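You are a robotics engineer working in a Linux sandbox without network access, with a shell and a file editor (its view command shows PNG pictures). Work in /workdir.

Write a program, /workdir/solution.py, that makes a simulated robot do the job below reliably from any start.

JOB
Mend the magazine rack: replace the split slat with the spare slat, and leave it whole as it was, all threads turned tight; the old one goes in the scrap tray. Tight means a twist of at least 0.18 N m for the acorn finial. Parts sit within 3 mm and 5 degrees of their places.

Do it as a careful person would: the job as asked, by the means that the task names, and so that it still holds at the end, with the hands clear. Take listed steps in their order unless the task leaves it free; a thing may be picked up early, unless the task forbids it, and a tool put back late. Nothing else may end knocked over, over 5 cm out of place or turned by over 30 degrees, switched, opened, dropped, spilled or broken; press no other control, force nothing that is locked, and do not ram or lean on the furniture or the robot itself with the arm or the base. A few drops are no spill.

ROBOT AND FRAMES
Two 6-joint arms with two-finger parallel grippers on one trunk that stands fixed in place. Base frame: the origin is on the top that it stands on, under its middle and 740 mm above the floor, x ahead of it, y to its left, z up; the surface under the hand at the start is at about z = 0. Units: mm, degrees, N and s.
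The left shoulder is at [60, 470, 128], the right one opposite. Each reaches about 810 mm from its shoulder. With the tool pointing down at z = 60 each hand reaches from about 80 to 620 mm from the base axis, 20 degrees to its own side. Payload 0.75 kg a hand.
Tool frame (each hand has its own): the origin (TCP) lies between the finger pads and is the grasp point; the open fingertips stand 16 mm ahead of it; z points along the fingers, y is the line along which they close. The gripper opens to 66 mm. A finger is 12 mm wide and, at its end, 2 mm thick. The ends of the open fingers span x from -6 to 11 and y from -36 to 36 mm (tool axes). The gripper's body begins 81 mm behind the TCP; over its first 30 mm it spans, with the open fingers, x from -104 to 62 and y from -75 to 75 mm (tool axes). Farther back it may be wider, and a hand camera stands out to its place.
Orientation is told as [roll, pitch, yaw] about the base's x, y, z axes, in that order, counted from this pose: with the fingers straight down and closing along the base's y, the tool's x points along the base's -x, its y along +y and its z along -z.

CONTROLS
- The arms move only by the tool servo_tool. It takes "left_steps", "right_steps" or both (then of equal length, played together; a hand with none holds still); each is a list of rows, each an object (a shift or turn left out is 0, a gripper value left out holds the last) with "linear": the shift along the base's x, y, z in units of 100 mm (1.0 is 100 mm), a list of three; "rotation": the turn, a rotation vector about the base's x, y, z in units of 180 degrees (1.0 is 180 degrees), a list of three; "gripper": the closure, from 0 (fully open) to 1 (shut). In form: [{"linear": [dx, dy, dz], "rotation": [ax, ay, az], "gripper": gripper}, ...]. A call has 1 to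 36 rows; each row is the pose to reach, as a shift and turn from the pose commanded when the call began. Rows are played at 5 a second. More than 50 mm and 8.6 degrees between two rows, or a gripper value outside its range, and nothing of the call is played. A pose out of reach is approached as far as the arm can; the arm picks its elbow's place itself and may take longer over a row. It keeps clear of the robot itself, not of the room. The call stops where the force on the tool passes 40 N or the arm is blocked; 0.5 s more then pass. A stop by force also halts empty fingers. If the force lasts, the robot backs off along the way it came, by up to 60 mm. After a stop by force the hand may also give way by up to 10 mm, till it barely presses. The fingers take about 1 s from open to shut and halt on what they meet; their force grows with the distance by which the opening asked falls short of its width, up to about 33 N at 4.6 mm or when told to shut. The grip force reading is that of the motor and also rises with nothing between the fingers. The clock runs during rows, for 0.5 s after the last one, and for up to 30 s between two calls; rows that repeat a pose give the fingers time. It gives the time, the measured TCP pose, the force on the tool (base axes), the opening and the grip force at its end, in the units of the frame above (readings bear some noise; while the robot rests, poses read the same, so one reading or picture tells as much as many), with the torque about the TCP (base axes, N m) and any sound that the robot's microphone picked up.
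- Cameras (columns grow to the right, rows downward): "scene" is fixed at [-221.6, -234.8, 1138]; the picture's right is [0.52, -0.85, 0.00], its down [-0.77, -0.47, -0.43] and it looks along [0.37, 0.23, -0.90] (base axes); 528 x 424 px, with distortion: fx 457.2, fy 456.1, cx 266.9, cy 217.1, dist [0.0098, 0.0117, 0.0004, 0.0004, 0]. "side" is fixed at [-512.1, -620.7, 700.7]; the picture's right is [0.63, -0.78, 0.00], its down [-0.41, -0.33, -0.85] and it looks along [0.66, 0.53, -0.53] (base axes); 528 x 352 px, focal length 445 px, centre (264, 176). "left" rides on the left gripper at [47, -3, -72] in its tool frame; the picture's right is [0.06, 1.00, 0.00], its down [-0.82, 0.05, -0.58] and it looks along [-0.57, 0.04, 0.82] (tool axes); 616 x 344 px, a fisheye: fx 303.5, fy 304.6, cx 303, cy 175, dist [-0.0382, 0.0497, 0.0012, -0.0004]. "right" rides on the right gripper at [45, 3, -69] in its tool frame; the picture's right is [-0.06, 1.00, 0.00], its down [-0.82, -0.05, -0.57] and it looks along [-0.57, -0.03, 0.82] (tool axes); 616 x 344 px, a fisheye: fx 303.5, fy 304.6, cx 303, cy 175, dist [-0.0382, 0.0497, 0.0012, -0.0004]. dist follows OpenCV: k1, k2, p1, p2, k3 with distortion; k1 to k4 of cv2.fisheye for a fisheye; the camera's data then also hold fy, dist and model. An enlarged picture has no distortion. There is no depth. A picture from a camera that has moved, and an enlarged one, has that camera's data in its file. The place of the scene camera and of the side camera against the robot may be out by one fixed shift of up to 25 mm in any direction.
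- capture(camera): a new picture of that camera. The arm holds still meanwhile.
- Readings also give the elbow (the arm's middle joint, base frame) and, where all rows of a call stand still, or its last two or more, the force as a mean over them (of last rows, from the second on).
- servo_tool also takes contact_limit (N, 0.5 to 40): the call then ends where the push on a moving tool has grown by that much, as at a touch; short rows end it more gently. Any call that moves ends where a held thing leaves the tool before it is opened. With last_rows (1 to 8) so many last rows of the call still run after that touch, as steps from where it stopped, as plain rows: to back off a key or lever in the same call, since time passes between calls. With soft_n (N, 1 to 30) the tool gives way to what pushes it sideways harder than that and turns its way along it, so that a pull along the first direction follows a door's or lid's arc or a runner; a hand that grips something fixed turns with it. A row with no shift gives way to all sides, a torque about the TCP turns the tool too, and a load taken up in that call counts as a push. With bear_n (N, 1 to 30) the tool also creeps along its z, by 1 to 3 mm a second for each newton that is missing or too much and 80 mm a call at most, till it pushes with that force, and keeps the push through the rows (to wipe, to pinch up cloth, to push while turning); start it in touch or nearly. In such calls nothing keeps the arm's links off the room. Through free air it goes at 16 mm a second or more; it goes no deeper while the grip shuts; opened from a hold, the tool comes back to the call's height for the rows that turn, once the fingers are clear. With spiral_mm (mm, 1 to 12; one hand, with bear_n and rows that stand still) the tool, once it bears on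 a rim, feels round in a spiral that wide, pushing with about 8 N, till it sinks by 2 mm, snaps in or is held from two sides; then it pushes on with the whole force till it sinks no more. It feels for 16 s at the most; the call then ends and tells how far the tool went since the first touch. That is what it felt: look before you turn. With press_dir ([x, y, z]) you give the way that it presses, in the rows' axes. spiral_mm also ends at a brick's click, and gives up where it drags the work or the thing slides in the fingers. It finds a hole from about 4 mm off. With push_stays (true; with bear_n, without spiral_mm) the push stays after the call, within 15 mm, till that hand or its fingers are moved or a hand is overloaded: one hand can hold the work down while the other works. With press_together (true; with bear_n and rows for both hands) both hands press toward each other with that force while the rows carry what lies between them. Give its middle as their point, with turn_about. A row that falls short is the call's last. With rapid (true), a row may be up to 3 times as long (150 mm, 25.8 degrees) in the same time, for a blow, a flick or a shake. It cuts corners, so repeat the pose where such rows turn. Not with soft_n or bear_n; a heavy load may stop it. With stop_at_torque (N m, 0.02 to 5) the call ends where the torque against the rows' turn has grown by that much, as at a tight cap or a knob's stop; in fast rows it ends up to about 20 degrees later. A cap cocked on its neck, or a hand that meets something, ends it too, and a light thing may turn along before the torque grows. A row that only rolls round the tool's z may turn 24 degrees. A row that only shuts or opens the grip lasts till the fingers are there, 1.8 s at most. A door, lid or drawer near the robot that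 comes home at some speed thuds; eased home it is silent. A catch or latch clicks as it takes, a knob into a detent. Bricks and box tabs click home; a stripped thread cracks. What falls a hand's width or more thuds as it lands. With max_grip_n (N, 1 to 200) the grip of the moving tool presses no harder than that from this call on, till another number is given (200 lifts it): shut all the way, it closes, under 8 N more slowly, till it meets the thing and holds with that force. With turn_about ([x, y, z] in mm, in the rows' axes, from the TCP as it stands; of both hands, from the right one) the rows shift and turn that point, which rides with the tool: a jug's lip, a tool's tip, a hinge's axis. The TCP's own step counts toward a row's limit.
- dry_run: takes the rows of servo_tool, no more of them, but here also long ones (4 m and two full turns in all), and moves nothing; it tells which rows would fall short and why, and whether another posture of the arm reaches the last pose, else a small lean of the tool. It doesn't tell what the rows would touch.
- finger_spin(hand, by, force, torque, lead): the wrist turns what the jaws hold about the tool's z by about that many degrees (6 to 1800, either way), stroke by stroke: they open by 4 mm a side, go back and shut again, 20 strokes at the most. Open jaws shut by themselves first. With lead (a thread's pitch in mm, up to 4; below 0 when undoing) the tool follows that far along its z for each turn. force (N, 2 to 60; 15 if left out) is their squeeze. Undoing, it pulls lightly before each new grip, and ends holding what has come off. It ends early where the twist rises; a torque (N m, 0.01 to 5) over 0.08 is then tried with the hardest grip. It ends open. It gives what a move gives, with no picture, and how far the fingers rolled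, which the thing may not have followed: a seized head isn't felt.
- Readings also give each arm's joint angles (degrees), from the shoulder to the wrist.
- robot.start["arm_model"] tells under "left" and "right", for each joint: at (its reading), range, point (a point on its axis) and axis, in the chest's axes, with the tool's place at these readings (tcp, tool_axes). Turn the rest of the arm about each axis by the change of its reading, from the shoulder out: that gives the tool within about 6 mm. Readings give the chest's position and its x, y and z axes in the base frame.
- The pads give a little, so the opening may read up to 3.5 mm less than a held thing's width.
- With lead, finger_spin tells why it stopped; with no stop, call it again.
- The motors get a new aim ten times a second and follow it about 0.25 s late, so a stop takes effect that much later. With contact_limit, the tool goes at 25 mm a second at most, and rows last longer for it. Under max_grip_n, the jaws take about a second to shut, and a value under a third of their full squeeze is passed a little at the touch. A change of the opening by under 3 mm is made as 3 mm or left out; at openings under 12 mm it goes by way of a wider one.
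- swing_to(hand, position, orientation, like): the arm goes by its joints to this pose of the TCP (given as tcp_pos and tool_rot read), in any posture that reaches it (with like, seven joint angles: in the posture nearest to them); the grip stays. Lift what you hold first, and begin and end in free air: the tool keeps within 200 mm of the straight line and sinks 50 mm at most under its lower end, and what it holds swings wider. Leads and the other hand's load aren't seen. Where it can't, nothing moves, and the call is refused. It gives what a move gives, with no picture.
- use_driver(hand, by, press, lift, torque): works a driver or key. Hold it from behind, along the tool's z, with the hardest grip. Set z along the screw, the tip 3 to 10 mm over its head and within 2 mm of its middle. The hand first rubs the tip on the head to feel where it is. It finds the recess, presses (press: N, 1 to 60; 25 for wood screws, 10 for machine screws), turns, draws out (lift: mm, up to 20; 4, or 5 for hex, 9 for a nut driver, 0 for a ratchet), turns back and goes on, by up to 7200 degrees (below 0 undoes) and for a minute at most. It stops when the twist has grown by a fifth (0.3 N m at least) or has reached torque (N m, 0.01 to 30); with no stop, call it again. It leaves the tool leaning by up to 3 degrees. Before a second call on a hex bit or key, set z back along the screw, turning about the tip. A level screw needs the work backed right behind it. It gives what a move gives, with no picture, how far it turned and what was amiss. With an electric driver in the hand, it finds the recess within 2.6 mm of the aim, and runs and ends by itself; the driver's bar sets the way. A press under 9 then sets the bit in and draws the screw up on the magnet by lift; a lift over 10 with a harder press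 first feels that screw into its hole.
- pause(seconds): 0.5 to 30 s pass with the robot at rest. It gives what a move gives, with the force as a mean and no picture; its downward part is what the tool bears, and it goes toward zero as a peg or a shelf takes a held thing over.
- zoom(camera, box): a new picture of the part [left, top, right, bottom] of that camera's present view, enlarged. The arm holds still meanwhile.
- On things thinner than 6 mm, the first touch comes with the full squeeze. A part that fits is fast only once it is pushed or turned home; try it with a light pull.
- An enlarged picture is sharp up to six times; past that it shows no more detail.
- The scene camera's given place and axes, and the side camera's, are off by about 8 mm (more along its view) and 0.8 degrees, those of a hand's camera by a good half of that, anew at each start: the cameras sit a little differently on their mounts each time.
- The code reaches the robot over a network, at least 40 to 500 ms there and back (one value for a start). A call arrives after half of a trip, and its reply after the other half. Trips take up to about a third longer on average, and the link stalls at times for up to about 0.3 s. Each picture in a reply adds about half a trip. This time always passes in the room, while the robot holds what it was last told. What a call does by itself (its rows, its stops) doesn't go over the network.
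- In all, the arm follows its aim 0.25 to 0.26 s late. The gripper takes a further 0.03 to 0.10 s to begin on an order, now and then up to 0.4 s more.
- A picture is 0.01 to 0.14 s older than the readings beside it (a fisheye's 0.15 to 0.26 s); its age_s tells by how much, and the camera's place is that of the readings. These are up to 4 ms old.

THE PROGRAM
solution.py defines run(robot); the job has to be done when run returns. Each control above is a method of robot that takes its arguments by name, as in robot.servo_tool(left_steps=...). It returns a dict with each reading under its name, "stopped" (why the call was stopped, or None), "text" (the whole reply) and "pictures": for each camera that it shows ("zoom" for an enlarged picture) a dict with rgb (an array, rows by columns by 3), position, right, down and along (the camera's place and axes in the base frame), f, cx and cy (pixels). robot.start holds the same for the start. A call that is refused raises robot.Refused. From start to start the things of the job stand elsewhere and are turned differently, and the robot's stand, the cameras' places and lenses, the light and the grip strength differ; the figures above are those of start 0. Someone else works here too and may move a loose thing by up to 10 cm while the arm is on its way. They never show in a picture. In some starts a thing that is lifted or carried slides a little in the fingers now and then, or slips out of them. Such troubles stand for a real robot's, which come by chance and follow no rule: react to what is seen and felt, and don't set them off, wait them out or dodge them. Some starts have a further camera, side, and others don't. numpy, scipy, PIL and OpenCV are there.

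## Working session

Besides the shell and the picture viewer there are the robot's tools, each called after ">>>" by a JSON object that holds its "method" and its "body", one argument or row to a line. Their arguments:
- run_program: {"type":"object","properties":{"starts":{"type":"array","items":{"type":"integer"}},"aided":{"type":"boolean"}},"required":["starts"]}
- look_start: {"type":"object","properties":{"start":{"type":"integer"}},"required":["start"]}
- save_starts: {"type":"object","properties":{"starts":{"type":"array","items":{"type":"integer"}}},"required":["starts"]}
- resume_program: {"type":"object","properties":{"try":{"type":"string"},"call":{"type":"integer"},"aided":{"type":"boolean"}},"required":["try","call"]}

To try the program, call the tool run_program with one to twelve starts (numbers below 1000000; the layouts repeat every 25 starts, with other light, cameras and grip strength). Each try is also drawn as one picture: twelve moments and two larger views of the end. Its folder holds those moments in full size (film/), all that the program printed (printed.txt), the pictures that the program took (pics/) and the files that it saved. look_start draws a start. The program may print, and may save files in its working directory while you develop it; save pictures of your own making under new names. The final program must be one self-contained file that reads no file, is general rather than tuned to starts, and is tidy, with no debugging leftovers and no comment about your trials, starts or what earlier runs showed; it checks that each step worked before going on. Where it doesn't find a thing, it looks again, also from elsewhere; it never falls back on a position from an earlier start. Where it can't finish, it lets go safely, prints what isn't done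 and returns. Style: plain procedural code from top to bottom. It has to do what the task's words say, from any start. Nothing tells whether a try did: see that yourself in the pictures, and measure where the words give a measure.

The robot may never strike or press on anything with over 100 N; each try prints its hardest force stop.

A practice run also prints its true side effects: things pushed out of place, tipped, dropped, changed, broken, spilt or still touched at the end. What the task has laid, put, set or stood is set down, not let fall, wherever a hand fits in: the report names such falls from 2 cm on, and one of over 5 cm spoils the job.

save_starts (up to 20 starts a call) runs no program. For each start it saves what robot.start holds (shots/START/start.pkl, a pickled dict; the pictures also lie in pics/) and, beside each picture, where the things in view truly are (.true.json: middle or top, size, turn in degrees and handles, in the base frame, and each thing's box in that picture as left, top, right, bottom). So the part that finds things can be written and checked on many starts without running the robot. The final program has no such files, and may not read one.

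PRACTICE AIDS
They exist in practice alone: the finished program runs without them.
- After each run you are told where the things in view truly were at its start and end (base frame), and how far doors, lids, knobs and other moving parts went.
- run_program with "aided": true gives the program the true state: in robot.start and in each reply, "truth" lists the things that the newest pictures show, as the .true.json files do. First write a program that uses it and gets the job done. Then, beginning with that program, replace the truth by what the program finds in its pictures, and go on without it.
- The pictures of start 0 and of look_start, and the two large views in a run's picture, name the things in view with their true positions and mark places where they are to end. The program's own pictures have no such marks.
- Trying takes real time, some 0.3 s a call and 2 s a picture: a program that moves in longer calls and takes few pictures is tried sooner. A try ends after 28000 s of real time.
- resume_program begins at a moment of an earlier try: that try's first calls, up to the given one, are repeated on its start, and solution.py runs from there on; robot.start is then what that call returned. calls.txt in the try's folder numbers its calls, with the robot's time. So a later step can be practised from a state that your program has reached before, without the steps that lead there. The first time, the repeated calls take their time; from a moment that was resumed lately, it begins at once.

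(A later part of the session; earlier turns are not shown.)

>>> {"method": "run_program", "body": {
  "starts": [202,205,207,208,209,214,215,222],
  "aided": true
}}

```text
start 202: the program ran to its end; ended at 627 s after 312 calls; force stops 0; side effects: wr frame was pushed out of place; picture: runs/048_start202/film.png
truly, at the start (base frame, mm): ash slat middle [78.0, -50.0, 56.0], turned -90.0 degrees; ash slat middle [78.0, -50.0, 81.0], turned -90.0 degrees; spare slat middle [140.0, -295.0, 12.0], turned 5.0 degrees; ash slat middle [78.0, -50.0, 131.0], turned -90.0 degrees; ash slat middle [78.0, -50.0, 156.0], turned -90.0 degrees; ash slat middle [78.0, -50.0, 181.0], turned -90.0 degrees; top rail middle [78.0, -50.0, 204.0], turned -90.0 degrees; acorn finial middle [78.0, 86.0, 231.0], turned -90.0 degrees; acorn finial middle [78.0, -186.0, 231.0], turned -90.0 degrees; split slat middle [78.0, -50.0, 106.0], turned -90.0 degrees; scrap top [130.0, 260.0, 4.0], turned -90.0 degrees; leaflet middle [469.0, -336.0, 133.0], turned -91.0 degrees; magazine rack middle [141.0, -50.0, 125.0], turned -90.0 degrees; carpenter pencil middle [539.0, 457.0, 4.0], turned -84.0 degrees; scrap tray middle [130.0, 260.0, 18.0], turned -90.0 degrees
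truly, at the end (base frame, mm): 
drop at [100]
Trying to take off the top rail: the top rail slipped out of the fingers
until 6 call 312

start 205: the program ran to its end; ended at 1713 s after 782 calls; force stops 0; side effects: wr frame was pushed out of place; picture: runs/048_start205/film.png
truly, at the start (base frame, mm): ash slat middle [128.0, -100.0, 56.0], turned -90.0 degrees; ash slat middle [128.0, -100.0, 81.0], turned -90.0 degrees; spare slat middle [261.0, -442.0, 12.0], turned 71.0 degrees; ash slat middle [128.0, -100.0, 131.0], turned -90.0 degrees; ash slat middle [128.0, -100.0, 156.0], turned -90.0 degrees; ash slat middle [128.0, -100.0, 181.0], turned -90.0 degrees; top rail middle [128.0, -100.0, 204.0], turned -90.0 degrees; acorn finial middle [128.0, 36.0, 231.0], turned -90.0 degrees; acorn finial middle [128.0, -236.0, 231.0], turned -90.0 degrees; split slat middle [128.0, -100.0, 106.0], turned -90.0 degrees; scrap top [180.0, 210.0, 4.0], turned -90.0 degrees; magazine rack middle [191.0, -100.0, 125.0], turned -90.0 degrees; leaflet middle [484.0, -344.0, 133.0], turned -82.0 degrees
truly, at the end (base frame, mm): ash slat middle [208.0, -25.0, 56.0], turned -92.0 degrees; ash slat middle [208.0, -24.0, 81.0], turned -92.0 degrees; spare slat middle [261.0, -442.0, 12.0], turned 71.0 degrees; ash slat middle [208.0, -24.0, 131.0], turned -92.0 degrees; ash slat middle [208.0, -24.0, 156.0], turned -92.0 degrees; ash slat middle [208.0, -24.0, 181.0], turned -92.0 degrees; top rail middle [497.0, 264.0, 8.0], turned -90.0 degrees; acorn finial middle [405.0, 256.0, 19.0], turned 145.0 degrees; acorn finial middle [256.0, -281.0, 19.0], turned 3.0 degrees; split slat middle [208.0, -24.0, 106.0], turned -92.0 degrees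; scrap top [180.0, 210.0, 4.0], turned -90.0 degrees; carpenter pencil middle [589.0, 407.0, 4.0], turned -84.0 degrees; leaflet middle [484.0, -344.0, 133.0], turned -82.0 degrees; scrap tray middle [180.0, 210.0, 18.0], turned -90.0 degrees; magazine rack middle [271.0, -27.0, 125.0], turned -92.0 degrees
drop at [130]
Trying to take off the top rail: the top rail slipped out of the fingers
Trying to take off the top rail: the top rail was not found
Trying to take off the top rail: the top rail was not found
Trying to take off the top rail: the top rail was not found
Trying to take off the top rail: the top rail was not found
until 6 call 782

start 207: the program ran to its end; ended at 746 s after 377 calls; force stops 7, the hardest at 47 N; side effects: wr frame was pushed out of place; picture: runs/048_start207/film.png
truly, at the start (base frame, mm): ash slat middle [128.0, -50.0, 56.0], turned -90.0 degrees; ash slat middle [128.0, -50.0, 81.0], turned -90.0 degrees; spare slat middle [192.0, -315.0, 12.0], turned 172.0 degrees; ash slat middle [128.0, -50.0, 131.0], turned -90.0 degrees; ash slat middle [128.0, -50.0, 156.0], turned -90.0 degrees; ash slat middle [128.0, -50.0, 181.0], turned -90.0 degrees; top rail middle [128.0, -50.0, 204.0], turned -90.0 degrees; acorn finial middle [128.0, 86.0, 231.0], turned -90.0 degrees; acorn finial middle [128.0, -186.0, 231.0], turned -90.0 degrees; split slat middle [128.0, -50.0, 106.0], turned -90.0 degrees; scrap top [180.0, 260.0, 4.0], turned -90.0 degrees; leaflet middle [496.0, -335.0, 133.0], turned -79.0 degrees; magazine rack middle [191.0, -50.0, 125.0], turned -90.0 degrees; scrap tray middle [180.0, 260.0, 18.0], turned -90.0 degrees
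truly, at the end (base frame, mm): ash slat middle [197.0, -14.0, 56.0], turned -93.0 degrees; ash slat middle [197.0, -14.0, 81.0], turned -93.0 degrees; spare slat middle [192.0, -315.0, 12.0], turned 172.0 degrees; ash slat middle [197.0, -14.0, 131.0], turned -93.0 degrees; ash slat middle [197.0, -14.0, 156.0], turned -93.0 degrees; ash slat middle [197.0, -14.0, 181.0], turned -93.0 degrees; top rail middle [264.0, 19.0, 124.0], turned -93.0 degrees; acorn finial middle [401.0, 262.0, 19.0], turned 147.0 degrees; acorn finial middle [323.0, -265.0, 19.0], turned -80.0 degrees; split slat middle [197.0, -14.0, 106.0], turned -93.0 degrees; scrap top [180.0, 260.0, 4.0], turned -90.0 degrees; magazine rack middle [260.0, -18.0, 125.0], turned -93.0 degrees; scrap tray middle [180.0, 260.0, 18.0], turned -90.0 degrees; leaflet middle [496.0, -335.0, 133.0], turned -79.0 degrees
drop at [70]
Trying to take off the top rail: the top rail slipped out of the fingers
Trying to take off the top rail: the left arm could not move on: stopped in row 5 (left hand): the force on the tool passed its limit at 43 N (the readings are from after the stop); the commanded pose is now the measured one
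Trying to take off the top rail: the left arm could not move on: stopped in row 5 (left hand): the force on the tool passed its limit at 43 N (the readings are from after the stop); the commanded pose is now the measured one
Trying to take off the top rail: the left arm could not move on: stopped in row 5 (left hand): the force on the tool passed its limit at 45 N (the readings are from after the stop); the commanded pose is now the measured one
Trying to take off the top rail: the left arm could not move on: stopped in row 5 (left hand): the force on the tool passed its limit at 44 N (the readings are from after the stop); the commanded pose is now the measured one
Trying to take off the top rail: the left arm could not move on: stopped in row 5 (left hand): the force on the tool passed its limit at 47 N (the readings are from after the stop); the commanded pose is now the measured one
Trying to take off the top rail: the left arm could not move on: stopped in row 5 (left hand): the force on the tool passed its limit at 45 N (the readings are from after the stop); the commanded pose is now the measured one
Trying to take off the top rail: the left arm could not move on: stopped in row 5 (left hand): the force on the tool passed its limit at 44 N (the readings are from after the stop); the commanded pose is now the measured one
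until 6 call 377

start 208: the program ran to its end; ended at 760 s after 380 calls; force stops 7, the hardest at 55 N; side effects: wr frame was pushed out of place; picture: runs/048_start208/film.png
truly, at the start (base frame, mm): ash slat middle [128.0, -50.0, 56.0], turned -90.0 degrees; ash slat middle [128.0, -50.0, 81.0], turned -90.0 degrees; spare slat middle [248.0, -274.0, 12.0], turned 168.0 degrees; ash slat middle [128.0, -50.0, 131.0], turned -90.0 degrees; ash slat middle [128.0, -50.0, 156.0], turned -90.0 degrees; ash slat middle [128.0, -50.0, 181.0], turned -90.0 degrees; top rail middle [128.0, -50.0, 204.0], turned -90.0 degrees; acorn finial middle [128.0, 86.0, 231.0], turned -90.0 degrees; acorn finial middle [128.0, -186.0, 231.0], turned -90.0 degrees; split slat middle [128.0, -50.0, 106.0], turned -90.0 degrees; scrap top [180.0, 260.0, 4.0], turned -90.0 degrees; magazine rack middle [191.0, -50.0, 125.0], turned -90.0 degrees; leaflet middle [520.0, -453.0, 133.0], turned -89.0 degrees; scrap tray middle [180.0, 260.0, 18.0], turned -90.0 degrees
truly, at the end (base frame, mm): ash slat middle [198.0, -22.0, 56.0], turned -89.0 degrees; ash slat middle [198.0, -22.0, 81.0], turned -89.0 degrees; spare slat middle [248.0, -274.0, 12.0], turned 168.0 degrees; ash slat middle [198.0, -22.0, 131.0], turned -89.0 degrees; ash slat middle [198.0, -22.0, 156.0], turned -89.0 degrees; ash slat middle [198.0, -22.0, 181.0], turned -89.0 degrees; top rail middle [276.0, 6.0, 121.0], turned -88.0 degrees; acorn finial middle [407.0, 255.0, 19.0], turned 148.0 degrees; acorn finial middle [355.0, -352.0, 19.0], turned 109.0 degrees; split slat middle [198.0, -22.0, 106.0], turned -89.0 degrees; scrap top [180.0, 260.0, 4.0], turned -90.0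 degrees; magazine rack middle [261.0, -21.0, 125.0], turned -89.0 degrees; scrap tray middle [180.0, 260.0, 18.0], turned -90.0 degrees; leaflet middle [520.0, -453.0, 133.0], turned -89.0 degrees
drop at [85]
Trying to take off the top rail: the top rail slipped out of the fingers
Trying to take off the top rail: the left arm could not move on: stopped in row 5 (left hand): the force on the tool passed its limit at 46 N (the readings are from after the stop); the commanded pose is now the measured one
Trying to take off the top rail: the left arm could not move on: stopped in row 5 (left hand): the force on the tool passed its limit at 46 N (the readings are from after the stop); the commanded pose is now the measured one
Trying to take off the top rail: the left arm could not move on: stopped in row 5 (left hand): the force on the tool passed its limit at 44 N (the readings are from after the stop); the commanded pose is now the measured one
Trying to take off the top rail: the left arm could not move on: stopped in row 5 (left hand): the force on the tool passed its limit at 46 N (the readings are from after the stop); the commanded pose is now the measured one
Trying to take off the top rail: the left arm could not move on: stopped in row 4 (left hand): the force on the tool passed its limit at 47 N (the readings are from after the stop); the commanded pose is now the measured one
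Trying to take off the top rail: the left arm could not move on: stopped in row 5 (left hand): the force on the tool passed its limit at 55 N (the readings are from after the stop); the commanded pose is now the measured one
Trying to take off the top rail: the left arm could not move on: stopped in row 4 (left hand): the force on the tool passed its limit at 44 N (the readings are from after the stop); the commanded pose is now the measured one
until 6 call 380

start 209: the program ran to its end; ended at 745 s after 320 calls; force stops 0; side effects: wr frame was pushed out of place; picture: runs/048_start209/film.png
truly, at the start (base frame, mm): ash slat middle [128.0, -100.0, 56.0], turned -90.0 degrees; ash slat middle [128.0, -100.0, 81.0], turned -90.0 degrees; spare slat middle [323.0, -295.0, 12.0], turned -86.0 degrees; ash slat middle [128.0, -100.0, 131.0], turned -90.0 degrees; ash slat middle [128.0, -100.0, 156.0], turned -90.0 degrees; ash slat middle [128.0, -100.0, 181.0], turned -90.0 degrees; top rail middle [128.0, -100.0, 204.0], turned -90.0 degrees; acorn finial middle [128.0, 36.0, 231.0], turned -90.0 degrees; acorn finial middle [128.0, -236.0, 231.0], turned -90.0 degrees; split slat middle [128.0, -100.0, 106.0], turned -90.0 degrees; scrap top [180.0, 210.0, 4.0], turned -90.0 degrees; leaflet middle [492.0, -476.0, 133.0], turned -100.0 degrees; magazine rack middle [191.0, -100.0, 125.0], turned -90.0 degrees
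truly, at the end (base frame, mm): ash slat middle [196.0, -23.0, 56.0], turned -90.0 degrees; ash slat middle [196.0, -23.0, 81.0], turned -90.0 degrees; spare slat middle [348.0, -360.0, 12.0], turned -91.0 degrees; ash slat middle [196.0, -23.0, 131.0], turned -90.0 degrees; ash slat middle [196.0, -23.0, 156.0], turned -90.0 degrees; ash slat middle [196.0, -23.0, 181.0], turned -90.0 degrees; top rail middle [500.0, 267.0, 8.0], turned -90.0 degrees; acorn finial middle [410.0, 251.0, 19.0], turned 145.0 degrees; acorn finial middle [438.0, -197.0, 19.0], turned 104.0 degrees; split slat middle [196.0, -23.0, 106.0], turned -90.0 degrees; scrap top [180.0, 210.0, 4.0], turned -90.0 degrees; carpenter pencil middle [589.0, 407.0, 4.0], turned -84.0 degrees; scrap tray middle [180.0, 210.0, 18.0], turned -90.0 degrees; leaflet middle [492.0, -476.0, 133.0], turned -100.0 degrees; magazine rack middle [259.0, -23.0, 125.0], turned -90.0 degrees
drop at [28]
Trying to take off the top rail: the top rail slipped out of the fingers
until 6 call 320

start 214: the program ran to its end; ended at 596 s after 311 calls; force stops 0; side effects: wr frame was pushed out of place; picture: runs/048_start214/film.png
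truly, at the start (base frame, mm): ash slat middle [78.0, -50.0, 56.0], turned -90.0 degrees; ash slat middle [78.0, -50.0, 81.0], turned -90.0 degrees; spare slat middle [110.0, -304.0, 12.0], turned 13.0 degrees; ash slat middle [78.0, -50.0, 131.0], turned -90.0 degrees; ash slat middle [78.0, -50.0, 156.0], turned -90.0 degrees; ash slat middle [78.0, -50.0, 181.0], turned -90.0 degrees; top rail middle [78.0, -50.0, 204.0], turned -90.0 degrees; acorn finial middle [78.0, 86.0, 231.0], turned -90.0 degrees; acorn finial middle [78.0, -186.0, 231.0], turned -90.0 degrees; split slat middle [78.0, -50.0, 106.0], turned -90.0 degrees; scrap top [130.0, 260.0, 4.0], turned -90.0 degrees; leaflet middle [450.0, -406.0, 133.0], turned -100.0 degrees; carpenter pencil middle [539.0, 457.0, 4.0], turned -84.0 degrees; magazine rack middle [141.0, -50.0, 125.0], turned -90.0 degrees; scrap tray middle [130.0, 260.0, 18.0], turned -90.0 degrees
truly, at the end (base frame, mm): ash slat middle [197.0, -3.0, 56.0], turned -91.0 degrees; ash slat middle [197.0, -3.0, 81.0], turned -91.0 degrees; spare slat middle [110.0, -304.0, 12.0], turned 13.0 degrees; ash slat middle [197.0, -3.0, 131.0], turned -91.0 degrees; ash slat middle [197.0, -3.0, 156.0], turned -91.0 degrees; ash slat middle [197.0, -3.0, 181.0], turned -91.0 degrees; top rail middle [485.0, 275.0, 8.0], turned -90.0 degrees; acorn finial middle [396.0, 264.0, 19.0], turned 146.0 degrees; acorn finial middle [307.0, -265.0, 19.0], turned 9.0 degrees; split slat middle [197.0, -3.0, 106.0], turned -91.0 degrees; scrap top [130.0, 260.0, 4.0], turned -90.0 degrees; carpenter pencil middle [539.0, 457.0, 4.0], turned -84.0 degrees; leaflet middle [450.0, -406.0, 133.0], turned -100.0 degrees; magazine rack middle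 [260.0, -4.0, 125.0], turned -91.0 degrees; scrap tray middle [130.0, 260.0, 18.0], turned -90.0 degrees
drop at [45]
Trying to take off the top rail: the top rail slipped out of the fingers
until 6 call 311

start 215: the program ran to its end; ended at 627 s after 317 calls; force stops 0; side effects: wr frame was pushed out of place; picture: runs/048_start215/film.png
truly, at the start (base frame, mm): ash slat middle [128.0, -100.0, 56.0], turned -90.0 degrees; ash slat middle [128.0, -100.0, 81.0], turned -90.0 degrees; spare slat middle [176.0, -330.0, 12.0], turned 179.0 degrees; ash slat middle [128.0, -100.0, 131.0], turned -90.0 degrees; ash slat middle [128.0, -100.0, 156.0], turned -90.0 degrees; ash slat middle [128.0, -100.0, 181.0], turned -90.0 degrees; top rail middle [128.0, -100.0, 204.0], turned -90.0 degrees; acorn finial middle [128.0, 36.0, 231.0], turned -90.0 degrees; acorn finial middle [128.0, -236.0, 231.0], turned -90.0 degrees; split slat middle [128.0, -100.0, 106.0], turned -90.0 degrees; scrap top [180.0, 210.0, 4.0], turned -90.0 degrees; magazine rack middle [191.0, -100.0, 125.0], turned -90.0 degrees; leaflet middle [474.0, -434.0, 133.0], turned -87.0 degrees
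truly, at the end (base frame, mm): ash slat middle [197.0, -23.0, 56.0], turned -90.0 degrees; ash slat middle [197.0, -23.0, 81.0], turned -90.0 degrees; spare slat middle [176.0, -330.0, 12.0], turned 179.0 degrees; ash slat middle [197.0, -23.0, 131.0], turned -90.0 degrees; ash slat middle [197.0, -23.0, 156.0], turned -90.0 degrees; ash slat middle [197.0, -23.0, 181.0], turned -90.0 degrees; top rail middle [485.0, 269.0, 8.0], turned -90.0 degrees; acorn finial middle [395.0, 258.0, 19.0], turned 150.0 degrees; acorn finial middle [306.0, -271.0, 19.0], turned -75.0 degrees; split slat middle [197.0, -23.0, 106.0], turned -90.0 degrees; scrap top [180.0, 210.0, 4.0], turned -90.0 degrees; carpenter pencil middle [589.0, 407.0, 4.0], turned -84.0 degrees; scrap tray middle [180.0, 210.0, 18.0], turned -90.0 degrees; leaflet middle [474.0, -434.0, 133.0], turned -87.0 degrees; magazine rack middle [260.0, -23.0, 125.0], turned -90.0 degrees
drop at [55]
Trying to take off the top rail: the top rail slipped out of the fingers
until 6 call 317

start 222: the program ran to its end; ended at 613 s after 312 calls; force stops 0; side effects: wr frame was pushed out of place; picture: runs/048_start222/film.png
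truly, at the start (base frame, mm): ash slat middle [128.0, -100.0, 56.0], turned -90.0 degrees; ash slat middle [128.0, -100.0, 81.0], turned -90.0 degrees; spare slat middle [153.0, -323.0, 12.0], turned -175.0 degrees; ash slat middle [128.0, -100.0, 131.0], turned -90.0 degrees; ash slat middle [128.0, -100.0, 156.0], turned -90.0 degrees; ash slat middle [128.0, -100.0, 181.0], turned -90.0 degrees; top rail middle [128.0, -100.0, 204.0], turned -90.0 degrees; acorn finial middle [128.0, 36.0, 231.0], turned -90.0 degrees; acorn finial middle [128.0, -236.0, 231.0], turned -90.0 degrees; split slat middle [128.0, -100.0, 106.0], turned -90.0 degrees; scrap top [180.0, 210.0, 4.0], turned -90.0 degrees; leaflet middle [520.0, -496.0, 133.0], turned -86.0 degrees; magazine rack middle [191.0, -100.0, 125.0], turned -90.0 degrees
truly, at the end (base frame, mm): 
drop at [115]
Trying to take off the top rail: the top rail slipped out of the fingers
until 6 call 312
```

```bash
cd /workdir && ls
```

```text
__pycache__
ba.py
build.py
cal.pkl
dev.py
dev_solution.py
devrun.py
e1.py
e2.py
e3.py
e4.py
e5.py
ed.py
final_v1.py
final_v2.py
final_v3.py
lay.py
lib0.py
lint.py
mont.py
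mv.py
pics
runs
shots
sl.py
solution.py
src
src_v1
src_v10
src_v11
src_v12
src_v13
src_v2
src_v3
src_v4
src_v5
src_v6
src_v7
src_v8
src_v9
st.py
st2.py
start0
summ.py
t1.py
t10.py
t11.py
t12.py
t13.py
t14.py
t15.py
t16.py
t17.py
t18.py
t19.py
t2.py
t20.py
t21.py
t22.py
t23.py
t24.py
t25.py
t26.py
t27.py
t28.py
t29.py
t3.py
t30.py
t31.py
t32.py
t33.py
t34.py
t35.py
t36.py
t37.py
t38.py
t39.py
t4.py
t40.py
t41.py
t42.py
t43.py
t44.py
t45.py
t5.py
t6.py
t7.py
t8.py
t9.py
test_drop.py
test_drop2.py
test_dry.py
test_fallen.py
test_inject.py
tr.py
tz.py
v
```

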